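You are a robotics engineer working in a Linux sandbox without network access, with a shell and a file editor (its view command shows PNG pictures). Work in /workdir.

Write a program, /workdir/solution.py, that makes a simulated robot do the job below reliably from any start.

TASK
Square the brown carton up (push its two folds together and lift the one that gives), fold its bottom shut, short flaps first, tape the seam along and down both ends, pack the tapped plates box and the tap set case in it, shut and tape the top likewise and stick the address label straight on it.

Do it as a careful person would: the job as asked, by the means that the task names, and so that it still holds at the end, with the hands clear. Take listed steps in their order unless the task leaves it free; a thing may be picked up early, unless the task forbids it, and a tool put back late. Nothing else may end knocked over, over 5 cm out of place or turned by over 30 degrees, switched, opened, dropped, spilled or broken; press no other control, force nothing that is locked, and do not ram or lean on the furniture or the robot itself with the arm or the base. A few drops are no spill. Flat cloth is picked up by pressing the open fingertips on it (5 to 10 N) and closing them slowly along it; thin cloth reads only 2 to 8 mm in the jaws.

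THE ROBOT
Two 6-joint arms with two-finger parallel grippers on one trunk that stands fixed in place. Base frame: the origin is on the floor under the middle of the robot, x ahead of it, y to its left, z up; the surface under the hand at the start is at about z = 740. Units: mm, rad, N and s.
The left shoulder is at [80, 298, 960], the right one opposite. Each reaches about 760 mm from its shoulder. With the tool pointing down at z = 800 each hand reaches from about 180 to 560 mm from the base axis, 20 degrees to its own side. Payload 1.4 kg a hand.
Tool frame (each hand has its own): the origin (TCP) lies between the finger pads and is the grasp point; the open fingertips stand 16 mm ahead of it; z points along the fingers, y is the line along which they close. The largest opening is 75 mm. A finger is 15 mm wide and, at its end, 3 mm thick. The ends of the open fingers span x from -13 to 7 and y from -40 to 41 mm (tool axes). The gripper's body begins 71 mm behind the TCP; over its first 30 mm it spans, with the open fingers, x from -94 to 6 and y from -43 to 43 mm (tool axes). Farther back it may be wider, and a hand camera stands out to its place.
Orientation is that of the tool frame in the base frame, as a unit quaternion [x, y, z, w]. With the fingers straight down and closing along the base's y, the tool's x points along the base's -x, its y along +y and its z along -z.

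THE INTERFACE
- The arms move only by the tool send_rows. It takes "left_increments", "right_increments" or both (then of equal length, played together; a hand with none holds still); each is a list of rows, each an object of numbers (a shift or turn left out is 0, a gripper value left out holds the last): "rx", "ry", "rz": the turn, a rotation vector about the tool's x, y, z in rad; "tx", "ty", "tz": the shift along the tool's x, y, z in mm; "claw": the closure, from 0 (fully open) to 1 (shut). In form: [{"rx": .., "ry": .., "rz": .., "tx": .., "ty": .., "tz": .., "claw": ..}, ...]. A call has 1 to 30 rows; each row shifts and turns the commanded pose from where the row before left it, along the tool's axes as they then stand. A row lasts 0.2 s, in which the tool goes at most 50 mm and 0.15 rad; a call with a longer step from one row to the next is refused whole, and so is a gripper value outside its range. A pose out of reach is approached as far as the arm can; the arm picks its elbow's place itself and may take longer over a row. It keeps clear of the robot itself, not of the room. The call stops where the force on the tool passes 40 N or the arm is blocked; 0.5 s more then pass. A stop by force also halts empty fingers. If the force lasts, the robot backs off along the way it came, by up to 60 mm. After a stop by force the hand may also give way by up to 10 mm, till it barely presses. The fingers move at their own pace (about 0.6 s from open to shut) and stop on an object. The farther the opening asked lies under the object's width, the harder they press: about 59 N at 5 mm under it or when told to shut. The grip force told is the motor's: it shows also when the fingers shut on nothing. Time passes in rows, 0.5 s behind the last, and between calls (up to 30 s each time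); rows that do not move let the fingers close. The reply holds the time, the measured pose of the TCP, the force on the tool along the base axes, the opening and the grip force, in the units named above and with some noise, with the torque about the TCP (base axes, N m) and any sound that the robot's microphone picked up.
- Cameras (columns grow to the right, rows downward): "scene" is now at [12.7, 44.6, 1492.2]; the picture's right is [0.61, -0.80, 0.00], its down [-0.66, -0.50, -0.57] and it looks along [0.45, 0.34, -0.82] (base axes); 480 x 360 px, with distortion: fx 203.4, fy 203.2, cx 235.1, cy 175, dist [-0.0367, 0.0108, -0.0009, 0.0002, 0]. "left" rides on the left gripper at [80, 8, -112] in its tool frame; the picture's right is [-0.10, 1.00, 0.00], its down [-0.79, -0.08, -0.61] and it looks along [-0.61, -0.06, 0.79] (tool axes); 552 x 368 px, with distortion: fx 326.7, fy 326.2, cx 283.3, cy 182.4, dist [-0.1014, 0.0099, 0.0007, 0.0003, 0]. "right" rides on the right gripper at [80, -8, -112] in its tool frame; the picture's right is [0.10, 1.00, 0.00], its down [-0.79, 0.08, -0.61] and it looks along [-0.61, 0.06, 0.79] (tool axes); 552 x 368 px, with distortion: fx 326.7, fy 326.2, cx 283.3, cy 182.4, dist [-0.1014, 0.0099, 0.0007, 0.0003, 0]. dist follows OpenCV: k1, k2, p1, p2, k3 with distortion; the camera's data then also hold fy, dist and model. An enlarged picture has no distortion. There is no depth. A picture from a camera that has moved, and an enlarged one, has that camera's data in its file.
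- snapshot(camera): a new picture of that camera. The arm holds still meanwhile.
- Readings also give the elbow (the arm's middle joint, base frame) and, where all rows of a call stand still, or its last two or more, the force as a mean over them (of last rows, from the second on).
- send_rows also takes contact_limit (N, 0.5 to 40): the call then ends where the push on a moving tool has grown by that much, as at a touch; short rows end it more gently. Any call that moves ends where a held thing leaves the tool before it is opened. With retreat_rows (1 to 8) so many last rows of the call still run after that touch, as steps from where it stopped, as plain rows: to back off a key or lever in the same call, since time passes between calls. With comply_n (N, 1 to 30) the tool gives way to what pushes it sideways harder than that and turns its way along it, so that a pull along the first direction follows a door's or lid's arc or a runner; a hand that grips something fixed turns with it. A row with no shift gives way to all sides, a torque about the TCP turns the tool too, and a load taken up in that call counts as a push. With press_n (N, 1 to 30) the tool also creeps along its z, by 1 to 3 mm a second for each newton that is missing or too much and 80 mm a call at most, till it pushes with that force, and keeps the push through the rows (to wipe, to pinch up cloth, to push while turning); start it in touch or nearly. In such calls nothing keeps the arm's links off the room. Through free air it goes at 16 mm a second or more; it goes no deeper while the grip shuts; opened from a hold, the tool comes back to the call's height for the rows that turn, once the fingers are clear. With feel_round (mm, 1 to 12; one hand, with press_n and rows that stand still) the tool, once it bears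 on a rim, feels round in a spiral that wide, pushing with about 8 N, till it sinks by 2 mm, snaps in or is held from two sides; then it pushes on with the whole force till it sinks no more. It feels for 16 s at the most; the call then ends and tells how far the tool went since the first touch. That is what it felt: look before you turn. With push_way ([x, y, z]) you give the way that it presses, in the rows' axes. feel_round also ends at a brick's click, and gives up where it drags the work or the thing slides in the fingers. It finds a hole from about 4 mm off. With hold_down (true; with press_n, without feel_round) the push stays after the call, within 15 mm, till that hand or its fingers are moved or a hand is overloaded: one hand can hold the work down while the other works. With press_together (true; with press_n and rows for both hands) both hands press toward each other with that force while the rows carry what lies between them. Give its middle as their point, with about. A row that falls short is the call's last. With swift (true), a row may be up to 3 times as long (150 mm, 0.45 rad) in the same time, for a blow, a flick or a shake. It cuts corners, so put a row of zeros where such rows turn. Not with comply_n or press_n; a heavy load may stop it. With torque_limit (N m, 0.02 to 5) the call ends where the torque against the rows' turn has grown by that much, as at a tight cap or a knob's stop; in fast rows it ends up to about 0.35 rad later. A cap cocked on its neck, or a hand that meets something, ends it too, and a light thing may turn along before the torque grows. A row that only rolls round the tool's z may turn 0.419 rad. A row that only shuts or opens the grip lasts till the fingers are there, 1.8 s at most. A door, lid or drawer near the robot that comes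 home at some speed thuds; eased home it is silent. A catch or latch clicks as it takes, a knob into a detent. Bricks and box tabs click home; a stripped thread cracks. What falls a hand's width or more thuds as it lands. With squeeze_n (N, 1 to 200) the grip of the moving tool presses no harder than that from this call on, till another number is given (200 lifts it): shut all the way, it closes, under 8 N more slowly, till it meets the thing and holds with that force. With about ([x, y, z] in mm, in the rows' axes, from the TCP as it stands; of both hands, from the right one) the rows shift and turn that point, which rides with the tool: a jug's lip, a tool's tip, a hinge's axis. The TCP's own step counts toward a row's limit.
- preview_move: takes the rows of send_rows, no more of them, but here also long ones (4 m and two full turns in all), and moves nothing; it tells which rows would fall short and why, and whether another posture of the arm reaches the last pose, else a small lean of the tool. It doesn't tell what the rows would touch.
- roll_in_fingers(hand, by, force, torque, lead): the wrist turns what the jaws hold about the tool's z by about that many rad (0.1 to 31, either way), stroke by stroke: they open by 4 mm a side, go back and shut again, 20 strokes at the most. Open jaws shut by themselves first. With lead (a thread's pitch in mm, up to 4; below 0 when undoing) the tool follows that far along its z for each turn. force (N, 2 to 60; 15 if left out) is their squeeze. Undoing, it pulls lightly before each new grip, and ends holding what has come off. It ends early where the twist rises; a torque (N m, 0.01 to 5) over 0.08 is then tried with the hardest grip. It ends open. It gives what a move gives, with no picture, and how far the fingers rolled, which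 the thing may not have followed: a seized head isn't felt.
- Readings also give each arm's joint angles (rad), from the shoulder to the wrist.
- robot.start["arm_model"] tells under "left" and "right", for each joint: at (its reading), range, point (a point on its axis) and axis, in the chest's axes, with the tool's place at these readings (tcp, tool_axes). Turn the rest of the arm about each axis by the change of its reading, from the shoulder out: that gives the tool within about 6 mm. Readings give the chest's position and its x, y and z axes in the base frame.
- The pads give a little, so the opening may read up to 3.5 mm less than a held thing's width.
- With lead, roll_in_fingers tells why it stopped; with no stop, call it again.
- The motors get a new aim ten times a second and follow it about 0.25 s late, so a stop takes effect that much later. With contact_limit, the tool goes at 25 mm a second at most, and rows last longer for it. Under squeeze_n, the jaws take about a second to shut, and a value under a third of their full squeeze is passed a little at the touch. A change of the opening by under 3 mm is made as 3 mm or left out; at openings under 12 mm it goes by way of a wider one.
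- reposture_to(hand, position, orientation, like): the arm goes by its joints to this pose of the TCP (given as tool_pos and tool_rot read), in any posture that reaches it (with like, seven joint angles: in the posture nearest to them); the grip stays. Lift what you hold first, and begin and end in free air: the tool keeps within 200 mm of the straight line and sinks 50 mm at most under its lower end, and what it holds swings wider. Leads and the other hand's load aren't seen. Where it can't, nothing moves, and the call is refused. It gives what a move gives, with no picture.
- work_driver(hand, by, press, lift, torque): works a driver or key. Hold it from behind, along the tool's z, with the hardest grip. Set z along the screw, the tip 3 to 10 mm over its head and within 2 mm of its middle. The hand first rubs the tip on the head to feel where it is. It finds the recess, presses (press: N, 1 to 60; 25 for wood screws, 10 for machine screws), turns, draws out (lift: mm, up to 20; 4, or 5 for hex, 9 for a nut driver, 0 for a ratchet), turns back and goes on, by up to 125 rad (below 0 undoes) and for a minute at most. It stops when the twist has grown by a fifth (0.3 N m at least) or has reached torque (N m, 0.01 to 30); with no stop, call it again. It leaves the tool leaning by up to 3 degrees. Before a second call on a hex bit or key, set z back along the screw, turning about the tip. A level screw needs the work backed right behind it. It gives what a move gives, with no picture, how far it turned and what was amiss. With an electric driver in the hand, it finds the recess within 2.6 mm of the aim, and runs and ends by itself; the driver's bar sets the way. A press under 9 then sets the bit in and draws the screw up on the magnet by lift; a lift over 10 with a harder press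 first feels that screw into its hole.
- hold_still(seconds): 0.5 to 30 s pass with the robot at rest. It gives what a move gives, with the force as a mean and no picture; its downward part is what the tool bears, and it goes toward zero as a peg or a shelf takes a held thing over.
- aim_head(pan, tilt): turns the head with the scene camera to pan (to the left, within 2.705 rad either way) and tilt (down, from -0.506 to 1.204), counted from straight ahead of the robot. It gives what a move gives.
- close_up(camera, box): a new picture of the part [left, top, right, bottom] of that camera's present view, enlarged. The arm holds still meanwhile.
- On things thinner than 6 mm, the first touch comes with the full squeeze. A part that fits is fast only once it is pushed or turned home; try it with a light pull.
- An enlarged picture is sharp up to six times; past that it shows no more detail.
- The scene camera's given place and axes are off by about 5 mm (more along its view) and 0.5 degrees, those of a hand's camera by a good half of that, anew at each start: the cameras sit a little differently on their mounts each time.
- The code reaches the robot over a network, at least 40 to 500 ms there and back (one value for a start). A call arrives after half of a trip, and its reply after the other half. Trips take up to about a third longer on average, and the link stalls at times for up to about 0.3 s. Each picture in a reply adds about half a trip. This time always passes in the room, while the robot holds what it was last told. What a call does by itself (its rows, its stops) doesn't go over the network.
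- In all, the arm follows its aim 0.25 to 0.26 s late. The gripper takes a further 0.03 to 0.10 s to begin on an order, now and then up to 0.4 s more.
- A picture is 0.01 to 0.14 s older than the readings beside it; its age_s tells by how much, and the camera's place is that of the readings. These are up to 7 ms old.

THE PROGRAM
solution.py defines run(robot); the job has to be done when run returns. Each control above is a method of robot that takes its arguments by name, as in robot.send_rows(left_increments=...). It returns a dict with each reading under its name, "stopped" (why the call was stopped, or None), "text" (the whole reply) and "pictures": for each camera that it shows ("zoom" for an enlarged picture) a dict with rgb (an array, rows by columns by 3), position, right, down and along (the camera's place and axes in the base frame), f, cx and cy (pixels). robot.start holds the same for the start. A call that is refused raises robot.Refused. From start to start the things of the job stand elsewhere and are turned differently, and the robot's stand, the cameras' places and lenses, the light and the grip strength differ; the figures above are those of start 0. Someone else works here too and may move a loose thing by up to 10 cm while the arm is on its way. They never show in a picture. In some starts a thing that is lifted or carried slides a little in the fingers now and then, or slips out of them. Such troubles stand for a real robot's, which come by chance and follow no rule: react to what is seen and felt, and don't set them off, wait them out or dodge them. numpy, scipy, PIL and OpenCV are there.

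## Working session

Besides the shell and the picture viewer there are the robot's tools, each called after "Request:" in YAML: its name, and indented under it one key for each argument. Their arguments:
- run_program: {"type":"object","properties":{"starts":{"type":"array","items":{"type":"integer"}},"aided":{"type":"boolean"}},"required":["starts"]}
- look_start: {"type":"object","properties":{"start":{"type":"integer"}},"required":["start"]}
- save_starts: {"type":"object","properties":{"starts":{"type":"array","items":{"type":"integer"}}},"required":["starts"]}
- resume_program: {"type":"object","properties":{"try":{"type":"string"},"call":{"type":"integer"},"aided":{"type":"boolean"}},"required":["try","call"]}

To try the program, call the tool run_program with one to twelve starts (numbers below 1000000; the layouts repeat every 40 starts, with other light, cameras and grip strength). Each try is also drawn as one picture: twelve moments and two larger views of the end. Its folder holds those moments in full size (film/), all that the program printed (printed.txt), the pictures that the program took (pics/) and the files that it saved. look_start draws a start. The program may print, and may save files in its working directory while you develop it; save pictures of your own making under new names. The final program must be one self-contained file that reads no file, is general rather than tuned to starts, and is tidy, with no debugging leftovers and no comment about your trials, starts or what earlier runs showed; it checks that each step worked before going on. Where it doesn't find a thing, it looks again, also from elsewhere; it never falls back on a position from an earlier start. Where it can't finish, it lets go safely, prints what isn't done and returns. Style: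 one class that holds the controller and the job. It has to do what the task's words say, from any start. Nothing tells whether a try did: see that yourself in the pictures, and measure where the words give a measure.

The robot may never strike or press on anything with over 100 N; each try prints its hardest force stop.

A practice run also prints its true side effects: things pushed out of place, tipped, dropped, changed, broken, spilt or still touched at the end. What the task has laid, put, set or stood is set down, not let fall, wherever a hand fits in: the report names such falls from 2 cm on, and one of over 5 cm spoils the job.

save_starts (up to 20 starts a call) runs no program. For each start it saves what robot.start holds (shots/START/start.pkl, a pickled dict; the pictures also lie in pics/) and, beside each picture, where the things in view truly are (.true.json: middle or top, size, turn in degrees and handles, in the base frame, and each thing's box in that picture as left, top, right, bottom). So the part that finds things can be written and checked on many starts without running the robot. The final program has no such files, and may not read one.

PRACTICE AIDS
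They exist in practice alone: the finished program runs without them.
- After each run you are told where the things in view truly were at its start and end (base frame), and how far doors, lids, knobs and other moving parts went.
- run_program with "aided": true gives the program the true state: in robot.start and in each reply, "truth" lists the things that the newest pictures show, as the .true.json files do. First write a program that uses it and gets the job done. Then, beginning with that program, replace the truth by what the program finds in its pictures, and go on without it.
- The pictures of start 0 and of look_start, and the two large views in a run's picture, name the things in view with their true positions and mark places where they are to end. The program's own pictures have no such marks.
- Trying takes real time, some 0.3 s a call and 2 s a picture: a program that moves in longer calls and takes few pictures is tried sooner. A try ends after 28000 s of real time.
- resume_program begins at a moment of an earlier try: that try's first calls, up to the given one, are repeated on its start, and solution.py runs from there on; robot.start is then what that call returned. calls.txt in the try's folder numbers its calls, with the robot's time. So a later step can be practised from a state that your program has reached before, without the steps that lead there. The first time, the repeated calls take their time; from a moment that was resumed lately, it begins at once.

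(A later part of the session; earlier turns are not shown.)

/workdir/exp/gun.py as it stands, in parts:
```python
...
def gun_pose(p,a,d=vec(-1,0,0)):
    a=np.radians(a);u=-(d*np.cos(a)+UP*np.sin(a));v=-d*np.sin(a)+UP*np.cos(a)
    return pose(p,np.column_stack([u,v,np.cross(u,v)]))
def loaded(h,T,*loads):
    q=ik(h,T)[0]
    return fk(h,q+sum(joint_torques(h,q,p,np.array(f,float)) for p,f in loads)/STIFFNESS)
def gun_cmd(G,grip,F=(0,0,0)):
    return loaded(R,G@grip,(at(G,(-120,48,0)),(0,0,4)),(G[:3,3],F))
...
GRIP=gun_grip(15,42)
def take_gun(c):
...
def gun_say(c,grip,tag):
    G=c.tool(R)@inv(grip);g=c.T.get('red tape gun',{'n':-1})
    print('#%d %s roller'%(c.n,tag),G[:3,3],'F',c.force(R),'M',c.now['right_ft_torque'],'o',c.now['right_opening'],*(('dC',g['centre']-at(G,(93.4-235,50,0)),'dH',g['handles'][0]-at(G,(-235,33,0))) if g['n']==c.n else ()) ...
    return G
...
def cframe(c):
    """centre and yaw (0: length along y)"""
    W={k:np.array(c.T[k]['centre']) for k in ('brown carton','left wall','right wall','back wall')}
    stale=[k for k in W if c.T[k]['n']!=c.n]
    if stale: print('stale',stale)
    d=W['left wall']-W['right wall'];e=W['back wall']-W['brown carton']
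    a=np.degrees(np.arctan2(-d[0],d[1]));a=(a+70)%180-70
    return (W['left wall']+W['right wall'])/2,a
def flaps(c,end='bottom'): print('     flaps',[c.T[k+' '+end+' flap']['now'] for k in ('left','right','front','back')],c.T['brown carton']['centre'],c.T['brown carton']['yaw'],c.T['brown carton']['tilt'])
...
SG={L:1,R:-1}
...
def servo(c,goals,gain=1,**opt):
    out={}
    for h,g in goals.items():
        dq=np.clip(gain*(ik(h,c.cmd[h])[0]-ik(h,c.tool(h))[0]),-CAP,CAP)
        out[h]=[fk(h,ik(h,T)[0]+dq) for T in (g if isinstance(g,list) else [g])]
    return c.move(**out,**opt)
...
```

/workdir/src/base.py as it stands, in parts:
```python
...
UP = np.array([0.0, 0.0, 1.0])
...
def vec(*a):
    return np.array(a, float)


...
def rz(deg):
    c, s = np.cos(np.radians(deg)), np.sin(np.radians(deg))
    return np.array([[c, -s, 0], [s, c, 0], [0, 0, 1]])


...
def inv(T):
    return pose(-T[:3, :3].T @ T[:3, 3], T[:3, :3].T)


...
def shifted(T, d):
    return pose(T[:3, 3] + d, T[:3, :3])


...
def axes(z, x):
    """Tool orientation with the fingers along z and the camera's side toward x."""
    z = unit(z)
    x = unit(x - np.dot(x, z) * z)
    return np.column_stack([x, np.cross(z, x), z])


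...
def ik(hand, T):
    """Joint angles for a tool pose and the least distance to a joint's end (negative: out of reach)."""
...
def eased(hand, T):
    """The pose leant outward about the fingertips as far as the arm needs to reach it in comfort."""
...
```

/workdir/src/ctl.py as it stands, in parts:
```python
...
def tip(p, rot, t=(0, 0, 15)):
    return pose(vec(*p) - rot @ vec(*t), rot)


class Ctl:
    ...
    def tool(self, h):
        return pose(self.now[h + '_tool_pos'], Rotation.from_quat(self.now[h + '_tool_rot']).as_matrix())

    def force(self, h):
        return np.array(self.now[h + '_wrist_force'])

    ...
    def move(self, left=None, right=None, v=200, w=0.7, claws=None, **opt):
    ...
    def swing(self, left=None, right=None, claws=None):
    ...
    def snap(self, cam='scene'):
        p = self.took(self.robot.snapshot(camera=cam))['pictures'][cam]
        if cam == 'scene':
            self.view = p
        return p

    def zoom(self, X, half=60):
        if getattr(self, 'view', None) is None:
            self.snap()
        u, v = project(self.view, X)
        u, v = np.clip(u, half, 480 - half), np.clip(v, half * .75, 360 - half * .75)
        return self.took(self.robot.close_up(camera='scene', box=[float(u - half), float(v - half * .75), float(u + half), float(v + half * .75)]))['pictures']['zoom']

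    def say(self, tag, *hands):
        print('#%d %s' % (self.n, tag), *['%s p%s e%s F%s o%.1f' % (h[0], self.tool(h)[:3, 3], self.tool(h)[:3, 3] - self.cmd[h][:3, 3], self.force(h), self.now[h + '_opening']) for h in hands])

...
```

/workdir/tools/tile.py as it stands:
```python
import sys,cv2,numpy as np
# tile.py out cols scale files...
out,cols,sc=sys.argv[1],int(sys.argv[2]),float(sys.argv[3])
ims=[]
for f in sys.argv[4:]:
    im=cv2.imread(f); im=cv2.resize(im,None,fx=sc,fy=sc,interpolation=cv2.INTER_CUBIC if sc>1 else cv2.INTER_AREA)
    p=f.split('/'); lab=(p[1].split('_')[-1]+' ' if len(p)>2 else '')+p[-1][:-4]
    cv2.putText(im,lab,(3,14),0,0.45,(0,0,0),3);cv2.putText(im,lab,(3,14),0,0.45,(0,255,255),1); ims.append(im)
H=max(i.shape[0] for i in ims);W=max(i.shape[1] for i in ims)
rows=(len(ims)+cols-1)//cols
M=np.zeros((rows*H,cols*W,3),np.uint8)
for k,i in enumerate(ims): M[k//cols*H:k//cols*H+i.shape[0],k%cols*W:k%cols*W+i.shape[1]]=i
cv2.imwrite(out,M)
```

Request:
resume_program:
  try: "024_start19"
  call: 95
  aided: true

```text
start 19: the program ran to its end; ended at 229 s after 23 calls; force stops 0; side effects: none; picture: runs/025_start19/film.png
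truly, at the start (base frame, mm): brown carton middle [412.0, -10.0, 742.0], turned -90.0 degrees; tapped plates box middle [283.0, 189.0, 762.0], turned 40.0 degrees; brown carton inside top [372.0, -10.0, 813.0], turned -90.0 degrees; tap set case middle [418.0, 320.0, 754.0], turned 0.0 degrees; address label middle [572.0, 240.0, 815.0], turned -90.0 degrees; brown carton front bottom flap middle [331.0, -10.0, 742.0], turned to 0.0 degrees (shut 90.0, open 0.0); brown carton back bottom flap middle [331.0, -150.0, 751.0], turned to 0.0 degrees (shut 90.0, open 0.0); brown carton left bottom flap middle [335.0, 20.0, 748.0], turned to 0.0 degrees (shut 90.0, open 0.0); brown carton left wall middle [412.0, 20.0, 748.0], turned to 2.0 degrees (shut 90.0, open 0.0); brown carton back wall middle [412.0, -150.0, 751.0], turned to 178.0 degrees (shut 90.0, open 0.0); brown carton left top flap middle [489.0, 20.0, 748.0], turned to 0.0 degrees (shut 90.0, open 0.0); brown carton front top flap middle [493.0, -10.0, 742.0], turned to 0.0 degrees (shut 90.0, open 0.0); brown carton back top flap middle [493.0, -150.0, 751.0], turned to 0.0 degrees (shut 90.0, open 0.0); label feeder middle [598.0, 240.0, 777.0], turned -90.0 degrees; red tape gun middle [451.0, -376.0, 769.0], turned 10.0 degrees; thick washer middle [103.0, 501.0, 774.0], turned 0.0 degrees
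truly, at the end (base frame, mm): brown carton middle [360.0, -69.0, 856.0], turned -40.0 degrees; tapped plates box middle [283.0, 189.0, 762.0], turned 40.0 degrees; brown carton inside top [406.0, -14.0, 896.0], turned -40.0 degrees; tap set case middle [418.0, 320.0, 754.0], turned 0.0 degrees; address label middle [572.0, 240.0, 815.0], turned -90.0 degrees; brown carton back bottom flap middle [439.0, 15.0, 923.0], turned to 53.2 degrees (shut 90.0, open 0.0); brown carton front bottom flap middle [379.0, -47.0, 923.0], turned to 53.4 degrees (shut 90.0, open 0.0); brown carton back wall middle [457.0, 37.0, 856.0], turned to 92.8 degrees (shut 90.0, open 0.0); brown carton left bottom flap middle [356.0, 26.0, 890.0], turned to 103.5 degrees (shut 90.0, open 0.0); brown carton right bottom flap middle [461.0, -57.0, 892.0], turned to 100.7 degrees (shut 90.0, open 0.0); brown carton left wall middle [331.0, 49.0, 856.0], turned to 87.2 degrees (shut 90.0, open 0.0); brown carton right wall middle [487.0, -81.0, 856.0], turned to 87.2 degrees (shut 90.0, open 0.0); brown carton back top flap middle [457.0, 37.0, 775.0], turned to 1.4 degrees (shut 90.0, open 0.0); brown carton front top flap middle [361.0, -68.0, 775.0], turned to 1.9 degrees (shut 90.0, open 0.0); brown carton left top flap middle [331.0, 49.0, 779.0], turned to 1.3 degrees (shut 90.0, open 0.0); label feeder middle [598.0, 240.0, 777.0], turned -90.0 degrees
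truly, parts that move: brown carton front bottom flap turns from 90 (shut) to 0 (open) degrees: 0 at the start, 0 to 90.7 on the way, 53.4 at the end; brown carton back bottom flap turns from 90 (shut) to 0 (open) degrees: 0 at the start, -0.9 to 90.7 on the way, 53.2 at the end; brown carton left bottom flap turns from 90 (shut) to 0 (open) degrees: 0 at the start, 0 to 170.9 on the way, 103.5 at the end; brown carton left wall turns from 90 (shut) to 0 (open) degrees: 2 at the start, 2 to 91.1 on the way, 87.2 at the end; brown carton back wall turns from 90 (shut) to 0 (open) degrees: 178 at the start, 88.9 to 178 on the way, 92.8 at the end; brown carton left top flap turns from 90 (shut) to 0 (open) degrees: 0 at the start, 0 to 1.3 on the way, 1.3 at the end; brown carton front top flap turns from 90 (shut) to 0 (open) degrees: 0 at the start, -1.3 to 10.8 on the way, 1.9 at the end; brown carton back top flap turns from 90 (shut) to 0 (open) degrees: 0 at the start, -3.4 to 1.6 on the way, 1.4 at the end
   5/2 r53 true [104, 101, 3, 2]   24/11 r50 true [104, 101, 6, 4]   33/23 r51 true [104, 101, 18, 4]   45/41 r52 true [104, 101, 37, 4]   63/61 r52 true [104, 101, 60, 4]   83/81 r51 true [104, 101, 84, 2]   90/88 r50 true [104, 101, 91, 2]
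     flaps [103.5, 100.7, 90.7, 1.2] [365.0, -64.0, 856.0] -40.0 90
   5/7 r54 true [104, 101, 91, 6]   29/15 r51 true [104, 101, 91, 12]   37/30 r51 true [104, 101, 91, 30]   52/49 r51 true [104, 101, 91, 55]   71/69 r50 true [104, 101, 91, 79]   90/81 r50 true [104, 101, 91, 91]   90/83 r50 true [104, 101, 91, 91]   90/85 r49 true [104, 101, 91, 91]   90/86 r48 true [104, 101, 91, 91]
     flaps [103.5, 100.7, 90.7, 90.7] [360.0, -70.0, 856.0] -40.0 90
#20  l p[440.2  34.1 913.9] e[13.3 -7.9 20.2] F[-1.6  6.8 26. ] o60.0 r p[369.3 -62.3 914.1] e[-10.3   3.5   9.8] F[-4.4 -3.4 15. ] o59.8
     flaps [103.5, 100.7, 53.4, 53.2] [360.0, -69.0, 856.0] -40.0 90
```

```bash
cd /workdir
cat > exp/e12.py <<'EOF'
def experiment(c):
    c.snap();P,y=cframe(c);d=rz(y)@vec(0,1,0);top=P+UP*47.5
    c.move(**{h:eased(h,shifted(c.cmd[h],vec(0,SG[h]*60,40))) for h in SG})
    take_gun(c)
    RL=axes(-d*0.5-UP*0.87,d)
    c.move(left=tip(top+d*50+UP*60,RL),claws={L:50})
    for z in (30,15,5,0): servo(c,{L:tip(top+d*50+UP*z,RL)},v=60);c.say('press',L);flaps(c)
    g=lambda s,z,a,F=(0,0,0):gun_cmd(gun_pose(top+d*s+UP*z,a,d),GRIP,F)
    for a in (90,100,110,120): print(a,np.degrees(ik(R,g(-150,-50,a))[0]),np.degrees(ik(R,g(-116,12,a))[0]))
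    c.swing(right=g(-190,30,105));c.move(right=g(-135,-55,105));gun_say(c,GRIP,'ready');c.zoom(top,90)
EOF
./mk -r 25 -1 exp/gun.py exp/e12.py
```

```text
resume 025_start19 118
```

Request:
resume_program:
  try: "025_start19"
  call: 118
  aided: true

```text
start 19: the program ran to its end; ended at 268 s after 21 calls; force stops 0; side effects: carton back bottom is still touched; carton front bottom is still touched; tape gun is still touched; picture: runs/026_start19/film.png
truly, at the start (base frame, mm): brown carton middle [412.0, -10.0, 742.0], turned -90.0 degrees; tapped plates box middle [283.0, 189.0, 762.0], turned 40.0 degrees; brown carton inside top [372.0, -10.0, 813.0], turned -90.0 degrees; tap set case middle [418.0, 320.0, 754.0], turned 0.0 degrees; address label middle [572.0, 240.0, 815.0], turned -90.0 degrees; brown carton front bottom flap middle [331.0, -10.0, 742.0], turned to 0.0 degrees (shut 90.0, open 0.0); brown carton back bottom flap middle [331.0, -150.0, 751.0], turned to 0.0 degrees (shut 90.0, open 0.0); brown carton left bottom flap middle [335.0, 20.0, 748.0], turned to 0.0 degrees (shut 90.0, open 0.0); brown carton left wall middle [412.0, 20.0, 748.0], turned to 2.0 degrees (shut 90.0, open 0.0); brown carton back wall middle [412.0, -150.0, 751.0], turned to 178.0 degrees (shut 90.0, open 0.0); brown carton left top flap middle [489.0, 20.0, 748.0], turned to 0.0 degrees (shut 90.0, open 0.0); brown carton front top flap middle [493.0, -10.0, 742.0], turned to 0.0 degrees (shut 90.0, open 0.0); brown carton back top flap middle [493.0, -150.0, 751.0], turned to 0.0 degrees (shut 90.0, open 0.0); label feeder middle [598.0, 240.0, 777.0], turned -90.0 degrees; red tape gun middle [451.0, -376.0, 769.0], turned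 10.0 degrees; thick washer middle [103.0, 501.0, 774.0], turned 0.0 degrees
truly, at the end (base frame, mm): brown carton middle [360.0, -69.0, 856.0], turned -40.0 degrees; tapped plates box middle [283.0, 189.0, 762.0], turned 40.0 degrees; brown carton inside top [406.0, -14.0, 896.0], turned -40.0 degrees; tap set case middle [418.0, 320.0, 754.0], turned 0.0 degrees; brown carton left bottom flap middle [356.0, 26.0, 890.0], turned to 103.5 degrees (shut 90.0, open 0.0); brown carton back bottom flap middle [434.0, 10.0, 904.0], turned to 87.2 degrees (shut 90.0, open 0.0); brown carton front bottom flap middle [383.0, -42.0, 902.0], turned to 90.7 degrees (shut 90.0, open 0.0); red tape gun middle [582.0, -152.0, 967.0], turned 139.0 degrees; brown carton left wall middle [331.0, 49.0, 856.0], turned to 87.2 degrees (shut 90.0, open 0.0); brown carton back wall middle [457.0, 37.0, 856.0], turned to 92.8 degrees (shut 90.0, open 0.0); brown carton right bottom flap middle [461.0, -58.0, 892.0], turned to 100.7 degrees (shut 90.0, open 0.0); brown carton left top flap middle [331.0, 49.0, 779.0], turned to 1.3 degrees (shut 90.0, open 0.0); brown carton right wall middle [487.0, -81.0, 856.0], turned to 87.2 degrees (shut 90.0, open 0.0); brown carton back top flap middle [457.0, 36.0, 775.0], turned to 1.2 degrees (shut 90.0, open 0.0); brown carton front top flap middle [361.0, -68.0, 775.0], turned to 2.0 degrees (shut 90.0, open 0.0); brown carton right top flap middle [487.0, -81.0, 779.0], turned to -0.0 degrees (shut 90.0, open 0.0)
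truly, parts that move: brown carton front bottom flap turns from 90 (shut) to 0 (open) degrees: 0 at the start, 0 to 90.7 on the way, 90.7 at the end; brown carton back bottom flap turns from 90 (shut) to 0 (open) degrees: 0 at the start, 0 to 90.7 on the way, 87.2 at the end; brown carton left bottom flap turns from 90 (shut) to 0 (open) degrees: 0 at the start, 0 to 103.5 on the way, 103.5 at the end; brown carton left wall turns from 90 (shut) to 0 (open) degrees: 2 at the start, 2 to 87.7 on the way, 87.2 at the end; brown carton back wall turns from 90 (shut) to 0 (open) degrees: 178 at the start, 92.3 to 178 on the way, 92.8 at the end; brown carton left top flap turns from 90 (shut) to 0 (open) degrees: 0 at the start, 0 to 1.3 on the way, 1.3 at the end; brown carton front top flap turns from 90 (shut) to 0 (open) degrees: 0 at the start, -1.3 to 10.8 on the way, 2 at the end; brown carton back top flap turns from 90 (shut) to 0 (open) degrees: 0 at the start, -3.4 to 1.6 on the way, 1.2 at the end
#6 grip r p[ 396.4 -403.7  768.3] e[-0.1 -0.8  2.3] F[ 1.5 -0.5  5. ] o21.8
[ 448.4 -474.   769. ] [ 448.8 -474.9  769. ] [ 16.   41.8 103.6  35.9 -14.9 -84.8]
#12 grip r p[ 444.1 -278.2  767.9] e[0.1 0.  1.9] F[-0.3 -0.2  3.3] o21.8
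#13 lifted roller [ 447.1 -474.6  920.3] F [-1.  -0.4 -4.6] M [0.3, 0.14, 0.05] o 21.8 dC [ 2.7  1.  -4.6] dH [ 0.2  0.6 -2.9]
#15 press l p[367.   19.4 949.9] e[ 2.3 -0.9  3.2] F[-1.   0.2  1.4] o50.2
     flaps [103.5, 100.7, 65.5, 57.4] [360.0, -69.0, 856.0] -40.0 90
#16 press l p[367.8  18.6 935. ] e[ 5.4 -3.2  6.6] F[-0.6  0.8  5.3] o49.9
     flaps [103.5, 100.7, 79.5, 73.2] [360.0, -69.0, 856.0] -40.0 90
#17 press l p[367.3  17.9 923.8] e[ 8.  -6.2  8.8] F[-1.9  1.6  9.9] o49.6
     flaps [103.5, 100.7, 90.7, 86.8] [360.0, -69.0, 856.0] -40.0 90
#18 press l p[367.2  18.3 922.4] e[10.5 -8.8 14.5] F[-4.   3.8 19.9] o49.6
     flaps [103.5, 100.7, 90.7, 87.1] [360.0, -69.0, 856.0] -40.0 90
90 [  7.8  13.8 102.6 -10.3  41.1 -13.6] [ 11.7   7.3  96.5   1.2  37.5 -12. ]
100 [ 3.2 21.5 94.  -6.7 48.3 -6.2] [ 6.4 14.4 89.5  3.4 45.2 -4.5]
110 [-0.6 29.9 85.2 -3.9 54.6  1.4] [ 2.1 22.2 82.9  4.7 52.   3.2]
120 [-3.6 38.9 76.4 -2.  60.1  9.6] [-1.2 30.1 76.7  4.7 57.8 11.5]
#20 ready roller [ 511.6 -101.   850.4] F [ 2.3 -0.2 -4. ] M [-0.02, 0.03, -0.01] o 21.8 dC [ 3.9  3.6 -6.9] dH [ 3.7  3.7 -6.5]
```

```bash
cd /workdir && cat > exp/e13.py <<'EOF'
def experiment(c):
    c.snap();P,y=cframe(c);d=rz(y)@vec(0,1,0);top=P+UP*47.5
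    g=lambda s,z,a,F=(0,0,0):gun_cmd(gun_pose(top+d*s+UP*z+vec(-4,-4,6),a,d),GRIP,F)
    def look(tag):
        G=gun_say(c,GRIP,tag);q=G[:3,3]-top-vec(-4,-4,6);print('      s %.1f z %.1f'%(q@d,q[2]),c.T['brown carton']['centre'],[k for k in c.T if 'tape' in k and 'gun' not in k]);c.zoom(G[:3,3]+d*30,45)
    c.move(right=[g(-117,-55,105),g(-116,-55,105,d*7)],v=30);look('press')
    c.move(right=g(-116,-25,105,d*7),v=30);look('up')
    c.move(right=g(-116,-3,105,d*7),v=30);look('up')
    c.move(right=[g(-104-12*np.cos(t),12*np.sin(t),105,7*(d*np.cos(t)-UP*np.sin(t))) for t in np.linspace(0,np.pi/2,7)],v=30);look('corner')
    c.move(right=g(-70,12,105,-UP*7),v=30);look('top')
    c.move(right=g(-40,12,105,-UP*7),v=30);look('top');c.snap(L)
EOF
./mk -r 26 -1 exp/gun.py exp/e13.py
```

```text
resume 026_start19 139
```

Request:
resume_program:
  try: "026_start19"
  call: 139
  aided: true

```text
start 19: the program ran to its end; ended at 285 s after 14 calls; force stops 0; side effects: carton back bottom is still touched; carton front bottom is still touched; tape gun is still touched; picture: runs/027_start19/film.png
truly, at the start (base frame, mm): brown carton middle [412.0, -10.0, 742.0], turned -90.0 degrees; tapped plates box middle [283.0, 189.0, 762.0], turned 40.0 degrees; brown carton inside top [372.0, -10.0, 813.0], turned -90.0 degrees; tap set case middle [418.0, 320.0, 754.0], turned 0.0 degrees; address label middle [572.0, 240.0, 815.0], turned -90.0 degrees; brown carton front bottom flap middle [331.0, -10.0, 742.0], turned to 0.0 degrees (shut 90.0, open 0.0); brown carton back bottom flap middle [331.0, -150.0, 751.0], turned to 0.0 degrees (shut 90.0, open 0.0); brown carton left bottom flap middle [335.0, 20.0, 748.0], turned to 0.0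 degrees (shut 90.0, open 0.0); brown carton left wall middle [412.0, 20.0, 748.0], turned to 2.0 degrees (shut 90.0, open 0.0); brown carton back wall middle [412.0, -150.0, 751.0], turned to 178.0 degrees (shut 90.0, open 0.0); brown carton left top flap middle [489.0, 20.0, 748.0], turned to 0.0 degrees (shut 90.0, open 0.0); brown carton front top flap middle [493.0, -10.0, 742.0], turned to 0.0 degrees (shut 90.0, open 0.0); brown carton back top flap middle [493.0, -150.0, 751.0], turned to 0.0 degrees (shut 90.0, open 0.0); label feeder middle [598.0, 240.0, 777.0], turned -90.0 degrees; red tape gun middle [451.0, -376.0, 769.0], turned 10.0 degrees; thick washer middle [103.0, 501.0, 774.0], turned 0.0 degrees
truly, at the end (base frame, mm): brown carton middle [360.0, -69.0, 856.0], turned -40.0 degrees; tapped plates box middle [283.0, 189.0, 762.0], turned 40.0 degrees; brown carton inside top [406.0, -14.0, 896.0], turned -40.0 degrees; tap set case middle [418.0, 320.0, 754.0], turned 0.0 degrees; brown carton left bottom flap middle [356.0, 26.0, 890.0], turned to 103.5 degrees (shut 90.0, open 0.0); brown carton back bottom flap middle [434.0, 9.0, 904.0], turned to 87.2 degrees (shut 90.0, open 0.0); brown carton front bottom flap middle [383.0, -42.0, 902.0], turned to 90.7 degrees (shut 90.0, open 0.0); red tape gun middle [536.0, -132.0, 1031.0], turned 166.0 degrees; brown carton left wall middle [330.0, 49.0, 856.0], turned to 87.3 degrees (shut 90.0, open 0.0); brown carton back wall middle [457.0, 37.0, 856.0], turned to 92.7 degrees (shut 90.0, open 0.0); brown carton right bottom flap middle [461.0, -58.0, 892.0], turned to 100.7 degrees (shut 90.0, open 0.0); brown carton left top flap middle [331.0, 49.0, 779.0], turned to 1.3 degrees (shut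 90.0, open 0.0); brown carton right wall middle [487.0, -81.0, 856.0], turned to 87.3 degrees (shut 90.0, open 0.0); brown carton front top flap middle [361.0, -68.0, 775.0], turned to 2.1 degrees (shut 90.0, open 0.0); brown carton right top flap middle [487.0, -82.0, 779.0], turned to -0.0 degrees (shut 90.0, open 0.0); leaflet middle [691.0, -80.0, 873.0], turned -90.0 degrees
truly, parts that move: brown carton front bottom flap turns from 90 (shut) to 0 (open) degrees: 0 at the start, 0 to 90.7 on the way, 90.7 at the end; brown carton back bottom flap turns from 90 (shut) to 0 (open) degrees: 0 at the start, 0 to 87.2 on the way, 87.2 at the end; brown carton left bottom flap turns from 90 (shut) to 0 (open) degrees: 0 at the start, 0 to 103.5 on the way, 103.5 at the end; brown carton left wall turns from 90 (shut) to 0 (open) degrees: 2 at the start, 2 to 87.3 on the way, 87.3 at the end; brown carton back wall turns from 90 (shut) to 0 (open) degrees: 178 at the start, 92.7 to 178 on the way, 92.7 at the end; brown carton left top flap turns from 90 (shut) to 0 (open) degrees: 0 at the start, 0 to 1.3 on the way, 1.3 at the end; brown carton front top flap turns from 90 (shut) to 0 (open) degrees: 0 at the start, 0 to 2.1 on the way, 2.1 at the end; brown carton back top flap turns from 90 (shut) to 0 (open) degrees: 0 at the start, 0 to 1.4 on the way, 1.1 at the end
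#2 press roller [484.  -89.4 857.4] F [ 4.5 -4.5 -3.8] M [-0.86, -0.77, -0.03] o 21.8 dC [ 8.4 -1.9 -5.3] dH [ 5.3  0.3 -4.6]
      s -105.1 z -52.1 [360.0, -69.0, 856.0] []
  #4  ['heard: rip']
#4 up roller [483.9 -88.8 885.6] F [ 4.2 -4.5 -5.1] M [-0.81, -0.92, -0.07] o 21.8 dC [ 8.4 -2.1 -6.2] dH [ 5.1 -0.7 -5.5]
      s -104.7 z -23.9 [360.0, -69.0, 856.0] []
  #6  ['heard: rip']
#6 up roller [483.9 -89.1 907.1] F [ 4.2 -4.8 -5.1] M [-0.8, -0.78, 0.0] o 21.8 dC [ 8.2 -1.9 -5.6] dH [ 4.6 -0.7 -4.9]
      s -104.8 z -2.4 [360.0, -69.0, 856.0] []
  #8  ['heard: rip']
#8 corner roller [ 483.3 -101.1  901.4] F [ 1.3 -1.1 -4.3] M [0.0, 0.01, 0.0] o 21.8 dC [ 5.   1.4 -6. ] dH [ 3.5  2.2 -5.6]
      s -112.1 z -8.1 [360.0, -69.0, 856.0] []
#10 top roller [482.9 -93.7 898.6] F [ 2.9 -1.8 -3.3] M [-0.37, -0.35, 0.11] o 21.8 dC [ 6.7 -1.2 -5.7] dH [ 3.8  1.3 -5.5]
      s -107.1 z -10.9 [360.0, -69.0, 856.0] []
  #12  ['heard: rip']
#12 top roller [483.  -90.3 898.6] F [ 5.1 -3.9 -3.1] M [-0.68, -0.68, 0.09] o 21.8 dC [ 7.1 -2.7 -5.2] dH [ 4.6  0.3 -5.6]
      s -105.0 z -10.9 [360.0, -69.0, 856.0] []
```

```bash
cd /workdir && python3 tools/tile.py view/m.png 3 1 $(ls runs/027*/pics/*zoom.png | sed -n '1p;4p;6p') runs/027*/pics/*left.png runs/027*/pics/*scene.png runs/027*/film/11*
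```

```text
(no output)
```

View /workdir/view/m.png

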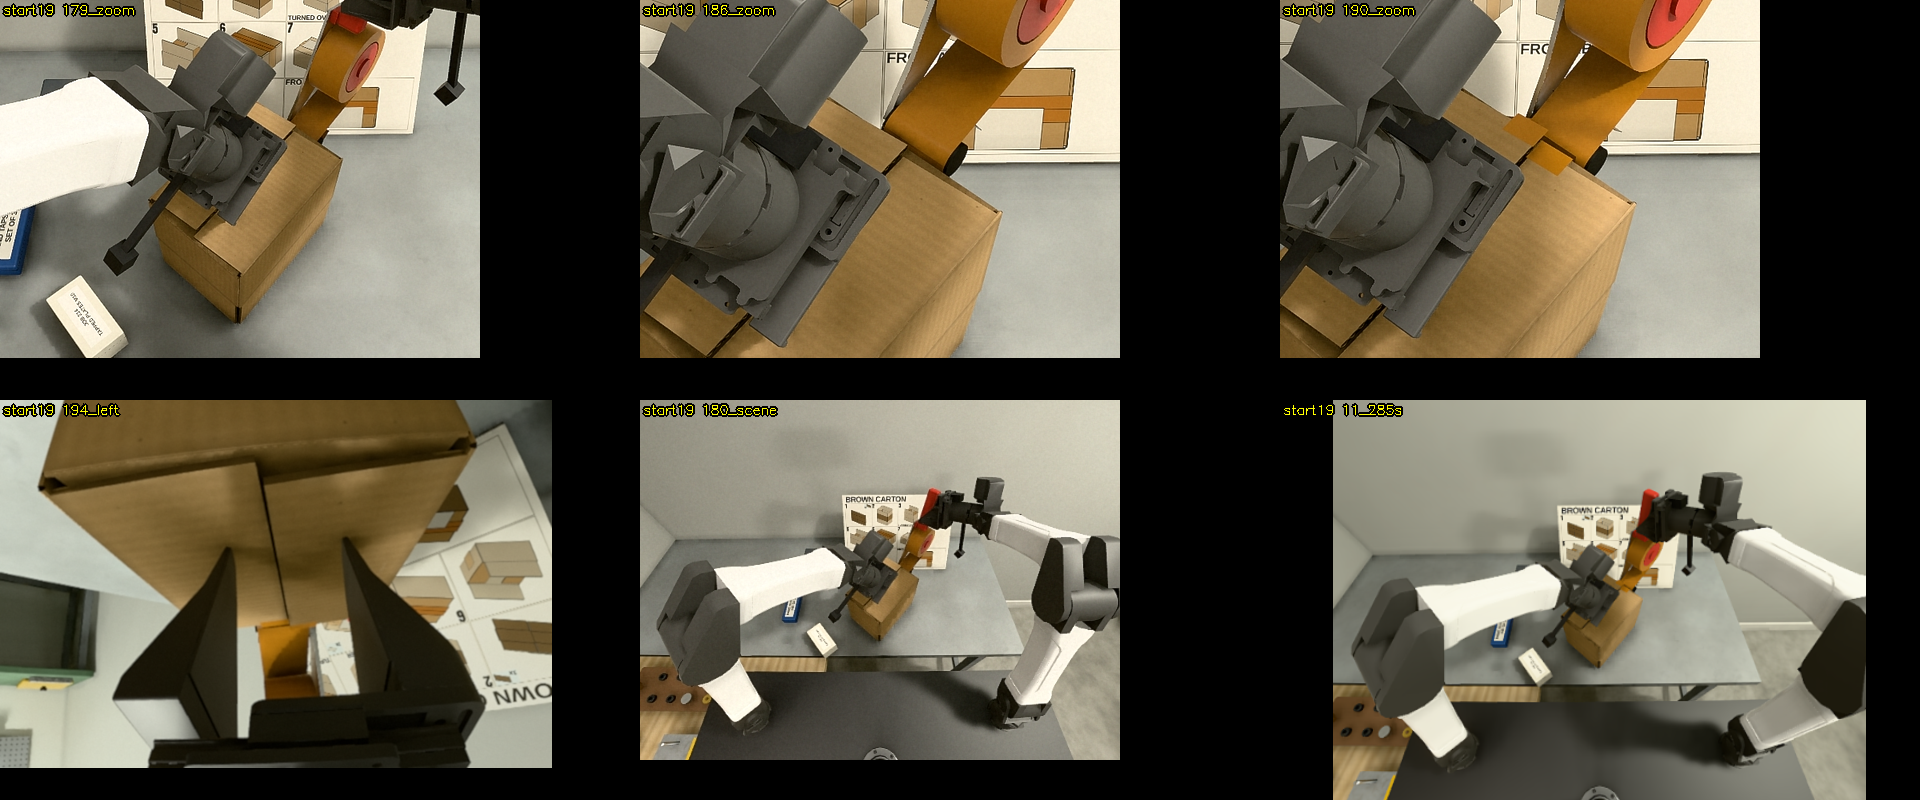

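```bash
cd /workdir
cat > exp/e13.py <<'EOF'
def experiment(c):
    c.snap();P,y=cframe(c);d=rz(y)@vec(0,1,0);top=P+UP*47.5;e=rz(y)@vec(1,0,0)
    g=lambda s,z,a,F=(0,0,0):gun_cmd(gun_pose(top+d*s+UP*z+vec(-4,-4,6)+e*4,a,d),GRIP,F)
    def look(tag,z=1):
        G=c.tool(R)@inv(GRIP);q=G[:3,3]-top-vec(-4,-4,6);F=c.force(R);print('#%d'%c.n,tag,'s %.1f e %.1f z %.1f Fd %.1f Fz %.1f'%(q@d,q@e,q[2],F@d,F[2]),c.now['right_ft_torque'],end='');flaps(c)
        if z:c.zoom(G[:3,3]-d*30,55)
    c.move(right=[g(-116,-5,105,d*3),g(-116,28,100),g(-90,28,95)],v=50);look('over',0)
    c.move(right=g(-90,12,95,-UP*6),v=30);look('down')
    c.move(right=g(-65,12,95,-UP*6),v=30);look('top',0)
    c.move(right=g(-40,12,95,-UP*6),v=30);look('top')
    c.move(left=[shifted(c.tool(L),UP*30),shifted(c.tool(L),vec(-30,200,60))],v=100);look('L off')
    for s,a in ((0,90),(40,80),(80,70),(98,65)):
        c.move(right=g(s,12,a,-UP*6),v=30);look('top',s in(40,98))
EOF
./mk -r 27 -1 exp/gun.py exp/e13.py
```

```text
resume 027_start19 153
```

Request:
resume_program:
  try: "027_start19"
  call: 153
  aided: true

```text
start 19: the program ran to its end; ended at 312 s after 15 calls; force stops 0; side effects: tape gun is still touched; picture: runs/028_start19/film.png
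truly, at the start (base frame, mm): brown carton middle [412.0, -10.0, 742.0], turned -90.0 degrees; tapped plates box middle [283.0, 189.0, 762.0], turned 40.0 degrees; brown carton inside top [372.0, -10.0, 813.0], turned -90.0 degrees; tap set case middle [418.0, 320.0, 754.0], turned 0.0 degrees; address label middle [572.0, 240.0, 815.0], turned -90.0 degrees; brown carton front bottom flap middle [331.0, -10.0, 742.0], turned to 0.0 degrees (shut 90.0, open 0.0); brown carton back bottom flap middle [331.0, -150.0, 751.0], turned to 0.0 degrees (shut 90.0, open 0.0); brown carton left bottom flap middle [335.0, 20.0, 748.0], turned to 0.0 degrees (shut 90.0, open 0.0); brown carton left wall middle [412.0, 20.0, 748.0], turned to 2.0 degrees (shut 90.0, open 0.0); brown carton back wall middle [412.0, -150.0, 751.0], turned to 178.0 degrees (shut 90.0, open 0.0); brown carton left top flap middle [489.0, 20.0, 748.0], turned to 0.0 degrees (shut 90.0, open 0.0); brown carton front top flap middle [493.0, -10.0, 742.0], turned to 0.0 degrees (shut 90.0, open 0.0); brown carton back top flap middle [493.0, -150.0, 751.0], turned to 0.0 degrees (shut 90.0, open 0.0); label feeder middle [598.0, 240.0, 777.0], turned -90.0 degrees; red tape gun middle [451.0, -376.0, 769.0], turned 10.0 degrees; thick washer middle [103.0, 501.0, 774.0], turned 0.0 degrees
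truly, at the end (base frame, mm): brown carton middle [360.0, -70.0, 856.0], turned -40.0 degrees; tapped plates box middle [283.0, 189.0, 762.0], turned 40.0 degrees; brown carton inside top [406.0, -14.0, 896.0], turned -40.0 degrees; tap set case middle [418.0, 320.0, 754.0], turned 0.0 degrees; address label middle [572.0, 240.0, 815.0], turned -90.0 degrees; red tape gun middle [327.0, 53.0, 1064.0], turned -41.0 degrees; brown carton left wall middle [330.0, 49.0, 856.0], turned to 87.3 degrees (shut 90.0, open 0.0); brown carton left bottom flap middle [356.0, 26.0, 889.0], turned to 104.6 degrees (shut 90.0, open 0.0); brown carton back bottom flap middle [434.0, 9.0, 902.0], turned to 90.6 degrees (shut 90.0, open 0.0); brown carton front bottom flap middle [383.0, -42.0, 902.0], turned to 90.7 degrees (shut 90.0, open 0.0); brown carton back wall middle [457.0, 37.0, 856.0], turned to 92.7 degrees (shut 90.0, open 0.0); brown carton left top flap middle [331.0, 48.0, 779.0], turned to 1.3 degrees (shut 90.0, open 0.0); brown carton right bottom flap middle [461.0, -58.0, 892.0], turned to 100.7 degrees (shut 90.0, open 0.0); label feeder middle [598.0, 240.0, 777.0], turned -90.0 degrees; brown carton right wall middle [487.0, -82.0, 856.0], turned to 87.3 degrees (shut 90.0, open 0.0); brown carton front top flap middle [361.0, -68.0, 775.0], turned to 2.3 degrees (shut 90.0, open 0.0)
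truly, parts that move: brown carton front bottom flap turns from 90 (shut) to 0 (open) degrees: 0 at the start, 0 to 90.8 on the way, 90.7 at the end; brown carton back bottom flap turns from 90 (shut) to 0 (open) degrees: 0 at the start, 0 to 90.6 on the way, 90.6 at the end; brown carton left bottom flap turns from 90 (shut) to 0 (open) degrees: 0 at the start, 0 to 104.9 on the way, 104.6 at the end; brown carton left wall turns from 90 (shut) to 0 (open) degrees: 2 at the start, 2 to 87.3 on the way, 87.3 at the end; brown carton back wall turns from 90 (shut) to 0 (open) degrees: 178 at the start, 92.7 to 178 on the way, 92.7 at the end; brown carton left top flap turns from 90 (shut) to 0 (open) degrees: 0 at the start, 0 to 1.3 on the way, 1.3 at the end; brown carton front top flap turns from 90 (shut) to 0 (open) degrees: 0 at the start, 0 to 2.9 on the way, 2.3 at the end; brown carton back top flap turns from 90 (shut) to 0 (open) degrees: 0 at the start, 0 to 0 on the way, 0 at the end
#2 over s -86.7 e 2.8 z 29.8 Fd -1.0 Fz -3.7 [0.01, 0.1, 0.01]     flaps [103.5, 100.7, 90.7, 87.2] [360.0, -69.0, 856.0] -40.0 90
  #3  ['heard: rip']
#3 down s -89.9 e 2.9 z 11.1 Fd -1.3 Fz 2.9 [0.14, 0.35, 0.06]     flaps [103.5, 100.7, 90.7, 90.6] [360.0, -69.0, 856.0] -40.0 90
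  #5  ['heard: rip']
#5 top s -71.8 e 6.0 z 11.0 Fd -1.1 Fz 3.5 [-0.04, 0.33, 0.02]     flaps [104.5, 100.7, 90.8, 90.6] [360.0, -70.0, 856.0] -40.0 90
  #6  ['heard: rip']
#6 top s -48.7 e 6.5 z 11.6 Fd -1.2 Fz 3.2 [0.02, 0.19, 0.02]     flaps [104.8, 100.7, 90.8, 90.6] [360.0, -70.0, 856.0] -40.0 90
#8 L off s -48.4 e 6.7 z 11.7 Fd -1.1 Fz 3.1 [0.09, 0.2, 0.0]     flaps [104.9, 100.7, 90.8, 90.6] [360.0, -70.0, 856.0] -40.0 90
  #10  ['heard: rip, rip']
#10 top s -6.5 e 5.6 z 12.0 Fd -0.7 Fz 2.6 [0.14, 0.09, 0.0]     flaps [104.9, 100.7, 90.8, 90.6] [360.0, -70.0, 856.0] -40.0 90
  #11  ['heard: rip']
#11 top s 36.3 e 6.1 z 11.5 Fd -0.3 Fz 2.9 [0.01, -0.03, 0.01]     flaps [104.9, 100.7, 90.7, 90.6] [360.0, -70.0, 856.0] -40.0 90
  #13  ['heard: rip']
#13 top s 75.5 e 3.5 z 10.6 Fd -1.6 Fz 1.3 [-0.1, -0.18, 0.0]     flaps [104.8, 100.7, 90.7, 90.6] [360.0, -70.0, 856.0] -40.0 90
  #14  ['heard: rip']
#14 top s 95.3 e 1.3 z 9.8 Fd -1.5 Fz 0.7 [-0.06, -0.2, 0.01]     flaps [104.6, 100.7, 90.7, 90.6] [360.0, -70.0, 856.0] -40.0 90
```

```bash
cd /workdir && python3 tools/tile.py view/m.png 3 0.75 $(ls runs/028*/pics/*zoom.png) runs/028*/film/11*
```

```text
(no output)
```

View /workdir/view/m.png

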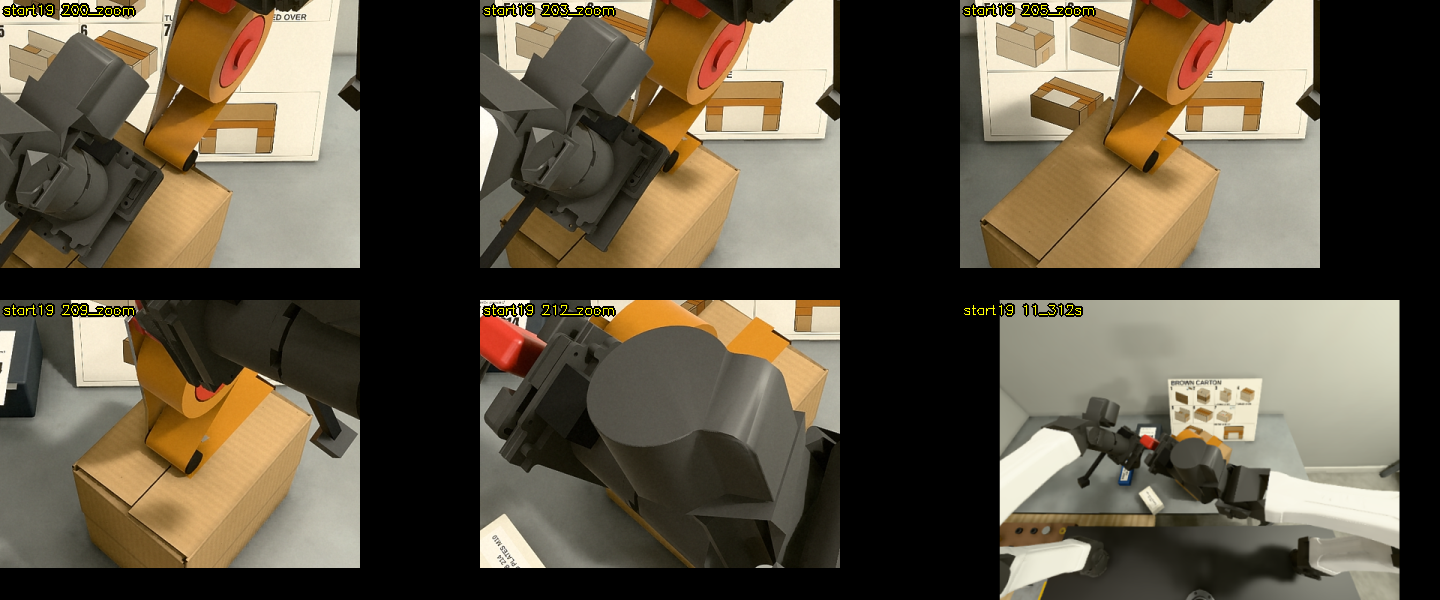

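```bash
cd /workdir
cat > exp/e14.py <<'EOF'
def experiment(c):
    c.snap();P,y=vec(408.5,-16.5,856),50.2;d=rz(y)@vec(0,1,0);top=P+UP*47.5;e=rz(y)@vec(1,0,0)
    g=lambda s,z,a,F=(0,0,0):gun_cmd(gun_pose(top+d*s+UP*z+vec(-4,-4,6)+e*4,a,d),GRIP,F)
    def look(tag,z=0):
        G=c.tool(R)@inv(GRIP);q=G[:3,3]-top-vec(-4,-4,6);F=c.force(R);print('#%d'%c.n,tag,'s %.1f e %.1f z %.1f a %.1f Fd %.1f Fz %.1f'%(q@d,q@e,q[2],np.degrees(np.arctan2(-G[2,0],-G[:3,0]@d)),F@d,F[2]),c.now['right_ft_torque'],c.T['brown carton']['centre'])
        if z:c.snap(L)
    RL=axes((0.1,-0.8,-0.75),vec(-1,0,0));p=top-d*30+e*35
    c.move(left=[tip(p+vec(0,120,50),RL),tip(p+UP*20,RL)],claws={L:0});c.move(left=loaded(L,tip(p,RL),(p,-UP*14)),v=50);c.say('L',L)
    c.move(right=[g(98,25,65),g(130,25,65),g(130,-8,65)],v=50);look('over')
    c.move(right=g(116,-8,65,-d*2),v=30);look('wall',1)
    c.move(right=g(116,-30,65,-d*2),v=30);look('down')
    c.move(right=g(116,-55,65,-d*4),v=30);look('down',1)
    for a in (58,52,47,42):
        c.move(right=g(116,-55,a,-d*4),v=30);look('tilt')
    c.move(right=g(150,-55,55),v=30);look('off',1)
    c.move(right=g(150,60,65),v=60);look('up',1)
    c.swing(right=gun_cmd(gun_pose(vec(400,-220,950),90,d),GRIP));c.zoom(top,60)
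EOF
./mk -r 28 -1 exp/gun.py exp/e14.py
```

```text
resume 028_start19 168
```

Request:
resume_program:
  try: "028_start19"
  call: 168
  aided: true

```text
start 19: the program ran to its end; ended at 339 s after 17 calls; force stops 0; side effects: carton back bottom is still touched; tape gun is still touched; picture: runs/029_start19/film.png
truly, at the start (base frame, mm): brown carton middle [412.0, -10.0, 742.0], turned -90.0 degrees; tapped plates box middle [283.0, 189.0, 762.0], turned 40.0 degrees; brown carton inside top [372.0, -10.0, 813.0], turned -90.0 degrees; tap set case middle [418.0, 320.0, 754.0], turned 0.0 degrees; address label middle [572.0, 240.0, 815.0], turned -90.0 degrees; brown carton front bottom flap middle [331.0, -10.0, 742.0], turned to 0.0 degrees (shut 90.0, open 0.0); brown carton back bottom flap middle [331.0, -150.0, 751.0], turned to 0.0 degrees (shut 90.0, open 0.0); brown carton left bottom flap middle [335.0, 20.0, 748.0], turned to 0.0 degrees (shut 90.0, open 0.0); brown carton left wall middle [412.0, 20.0, 748.0], turned to 2.0 degrees (shut 90.0, open 0.0); brown carton back wall middle [412.0, -150.0, 751.0], turned to 178.0 degrees (shut 90.0, open 0.0); brown carton left top flap middle [489.0, 20.0, 748.0], turned to 0.0 degrees (shut 90.0, open 0.0); brown carton front top flap middle [493.0, -10.0, 742.0], turned to 0.0 degrees (shut 90.0, open 0.0); brown carton back top flap middle [493.0, -150.0, 751.0], turned to 0.0 degrees (shut 90.0, open 0.0); label feeder middle [598.0, 240.0, 777.0], turned -90.0 degrees; red tape gun middle [451.0, -376.0, 769.0], turned 10.0 degrees; thick washer middle [103.0, 501.0, 774.0], turned 0.0 degrees
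truly, at the end (base frame, mm): brown carton middle [355.0, -76.0, 856.0], turned -40.0 degrees; tapped plates box middle [283.0, 189.0, 762.0], turned 40.0 degrees; brown carton inside top [401.0, -21.0, 896.0], turned -40.0 degrees; tap set case middle [418.0, 320.0, 754.0], turned 0.0 degrees; address label middle [572.0, 240.0, 815.0], turned -90.0 degrees; brown carton back bottom flap middle [429.0, 3.0, 901.0], turned to 90.7 degrees (shut 90.0, open 0.0); brown carton back wall middle [452.0, 31.0, 856.0], turned to 92.7 degrees (shut 90.0, open 0.0); brown carton right bottom flap middle [456.0, -64.0, 891.0], turned to 100.7 degrees (shut 90.0, open 0.0); red tape gun middle [266.0, 85.0, 1072.0], turned -51.0 degrees; brown carton front bottom flap middle [378.0, -48.0, 901.0], turned to 90.7 degrees (shut 90.0, open 0.0); brown carton right wall middle [482.0, -88.0, 856.0], turned to 87.3 degrees (shut 90.0, open 0.0); brown carton front top flap middle [359.0, -72.0, 775.0], turned to 8.3 degrees (shut 90.0, open 0.0); brown carton left top flap middle [326.0, 42.0, 779.0], turned to 1.3 degrees (shut 90.0, open 0.0); leaflet middle [691.0, -80.0, 873.0], turned -90.0 degrees; label feeder middle [598.0, 240.0, 777.0], turned -90.0 degrees
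truly, parts that move: brown carton front bottom flap turns from 90 (shut) to 0 (open) degrees: 0 at the start, 0 to 90.8 on the way, 90.7 at the end; brown carton back bottom flap turns from 90 (shut) to 0 (open) degrees: 0 at the start, 0 to 90.7 on the way, 90.7 at the end; brown carton left bottom flap turns from 90 (shut) to 0 (open) degrees: 0 at the start, 0 to 104.9 on the way, 104 at the end; brown carton left wall turns from 90 (shut) to 0 (open) degrees: 2 at the start, 2 to 87.3 on the way, 87.3 at the end; brown carton back wall turns from 90 (shut) to 0 (open) degrees: 178 at the start, 92.7 to 178 on the way, 92.7 at the end; brown carton left top flap turns from 90 (shut) to 0 (open) degrees: 0 at the start, 0 to 1.3 on the way, 1.3 at the end; brown carton front top flap turns from 90 (shut) to 0 (open) degrees: 0 at the start, 0 to 9.6 on the way, 8.3 at the end; brown carton back top flap turns from 90 (shut) to 0 (open) degrees: 0 at the start, 0 to 0 on the way, 0 at the end
#3 L l p[446.2   1.9 917.9] e[ -1.6 -20.5  38.8] F[-1.6  5.  23.7] o0.0
  #4  ['the left forearm leant on something, up to 11 N', 'heard: rip']
#4 over s 108.2 e 8.5 z 10.8 a 65.0 Fd -8.5 Fz 1.7 [0.45, 0.44, -0.04] [356.0, -75.0, 856.0]
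  #5  ['the left forearm leant on something, up to 9 N']
#5 wall s 97.9 e 9.3 z 10.4 a 63.5 Fd -1.2 Fz 1.2 [0.33, 0.4, 0.0] [356.0, -74.0, 856.0]
  #7  ['the left forearm leant on something, up to 8 N']
#7 down s 95.1 e 24.5 z 8.7 a 62.6 Fd 0.0 Fz 9.8 [-0.07, 0.6, 0.12] [359.0, -71.0, 856.0]
  #8  ['the left forearm leant on something, up to 10 N']
#8 down s 90.3 e 38.3 z 4.4 a 61.1 Fd 3.2 Fz 16.0 [-0.15, 0.65, 0.27] [360.0, -70.0, 856.0]
  #10  ['the left forearm leant on something, up to 15 N', 'heard: rip']
#10 tilt s 71.6 e 23.2 z 4.2 a 52.2 Fd 2.3 Fz 11.9 [-0.86, -0.61, -0.14] [357.0, -74.0, 856.0]
  #11  ['heard: rip']
#11 tilt s 60.7 e 7.0 z -0.2 a 39.1 Fd 0.7 Fz 8.4 [-0.65, -1.08, 0.16] [354.0, -77.0, 856.0]
#12 tilt s 58.5 e -5.7 z -1.3 a 32.9 Fd -0.0 Fz 6.3 [-0.71, -0.98, 0.07] [354.0, -77.0, 856.0]
#13 tilt s 59.7 e -13.4 z -2.6 a 27.4 Fd -2.0 Fz 4.5 [-0.8, -0.97, 0.16] [354.0, -77.0, 856.0]
#14 off s 90.7 e 0.5 z -6.1 a 41.9 Fd -1.0 Fz 9.4 [-1.39, -1.22, -0.19] [354.0, -77.0, 856.0]
  #16  ['right hand out of reach, approached as far as the arm can: row 12 (row 12: the arm would meet the other arm; short by 11.0 mm and 0.017 rad)', 'the left forearm leant on something, up to 9 N', 'heard: rip']
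#16 STOPPED l p[446.    0.7 918.2] e[ -1.8 -21.7  39.1] F[-2.2  3.8 21.8] o0.0 r p[ 238.4  112.4 1116.8] e[0. 0. 0.] F[ -5.   -0.8 -10.9] o21.8
   carton [355.0, -76.0, 856.0] -40.0 90 bb=91 fb=91 lb~104 rb=101 ft=8 lt=1 rt~-0 bw=93 lw~87 rw=87
```

```bash
cd /workdir && python3 tools/tile.py view/m.png 3 0.75 $(ls runs/029*/pics/*left.png runs/029*/pics/*zoom.png) runs/029*/film/0[68]*
```

```text
(no output)
```

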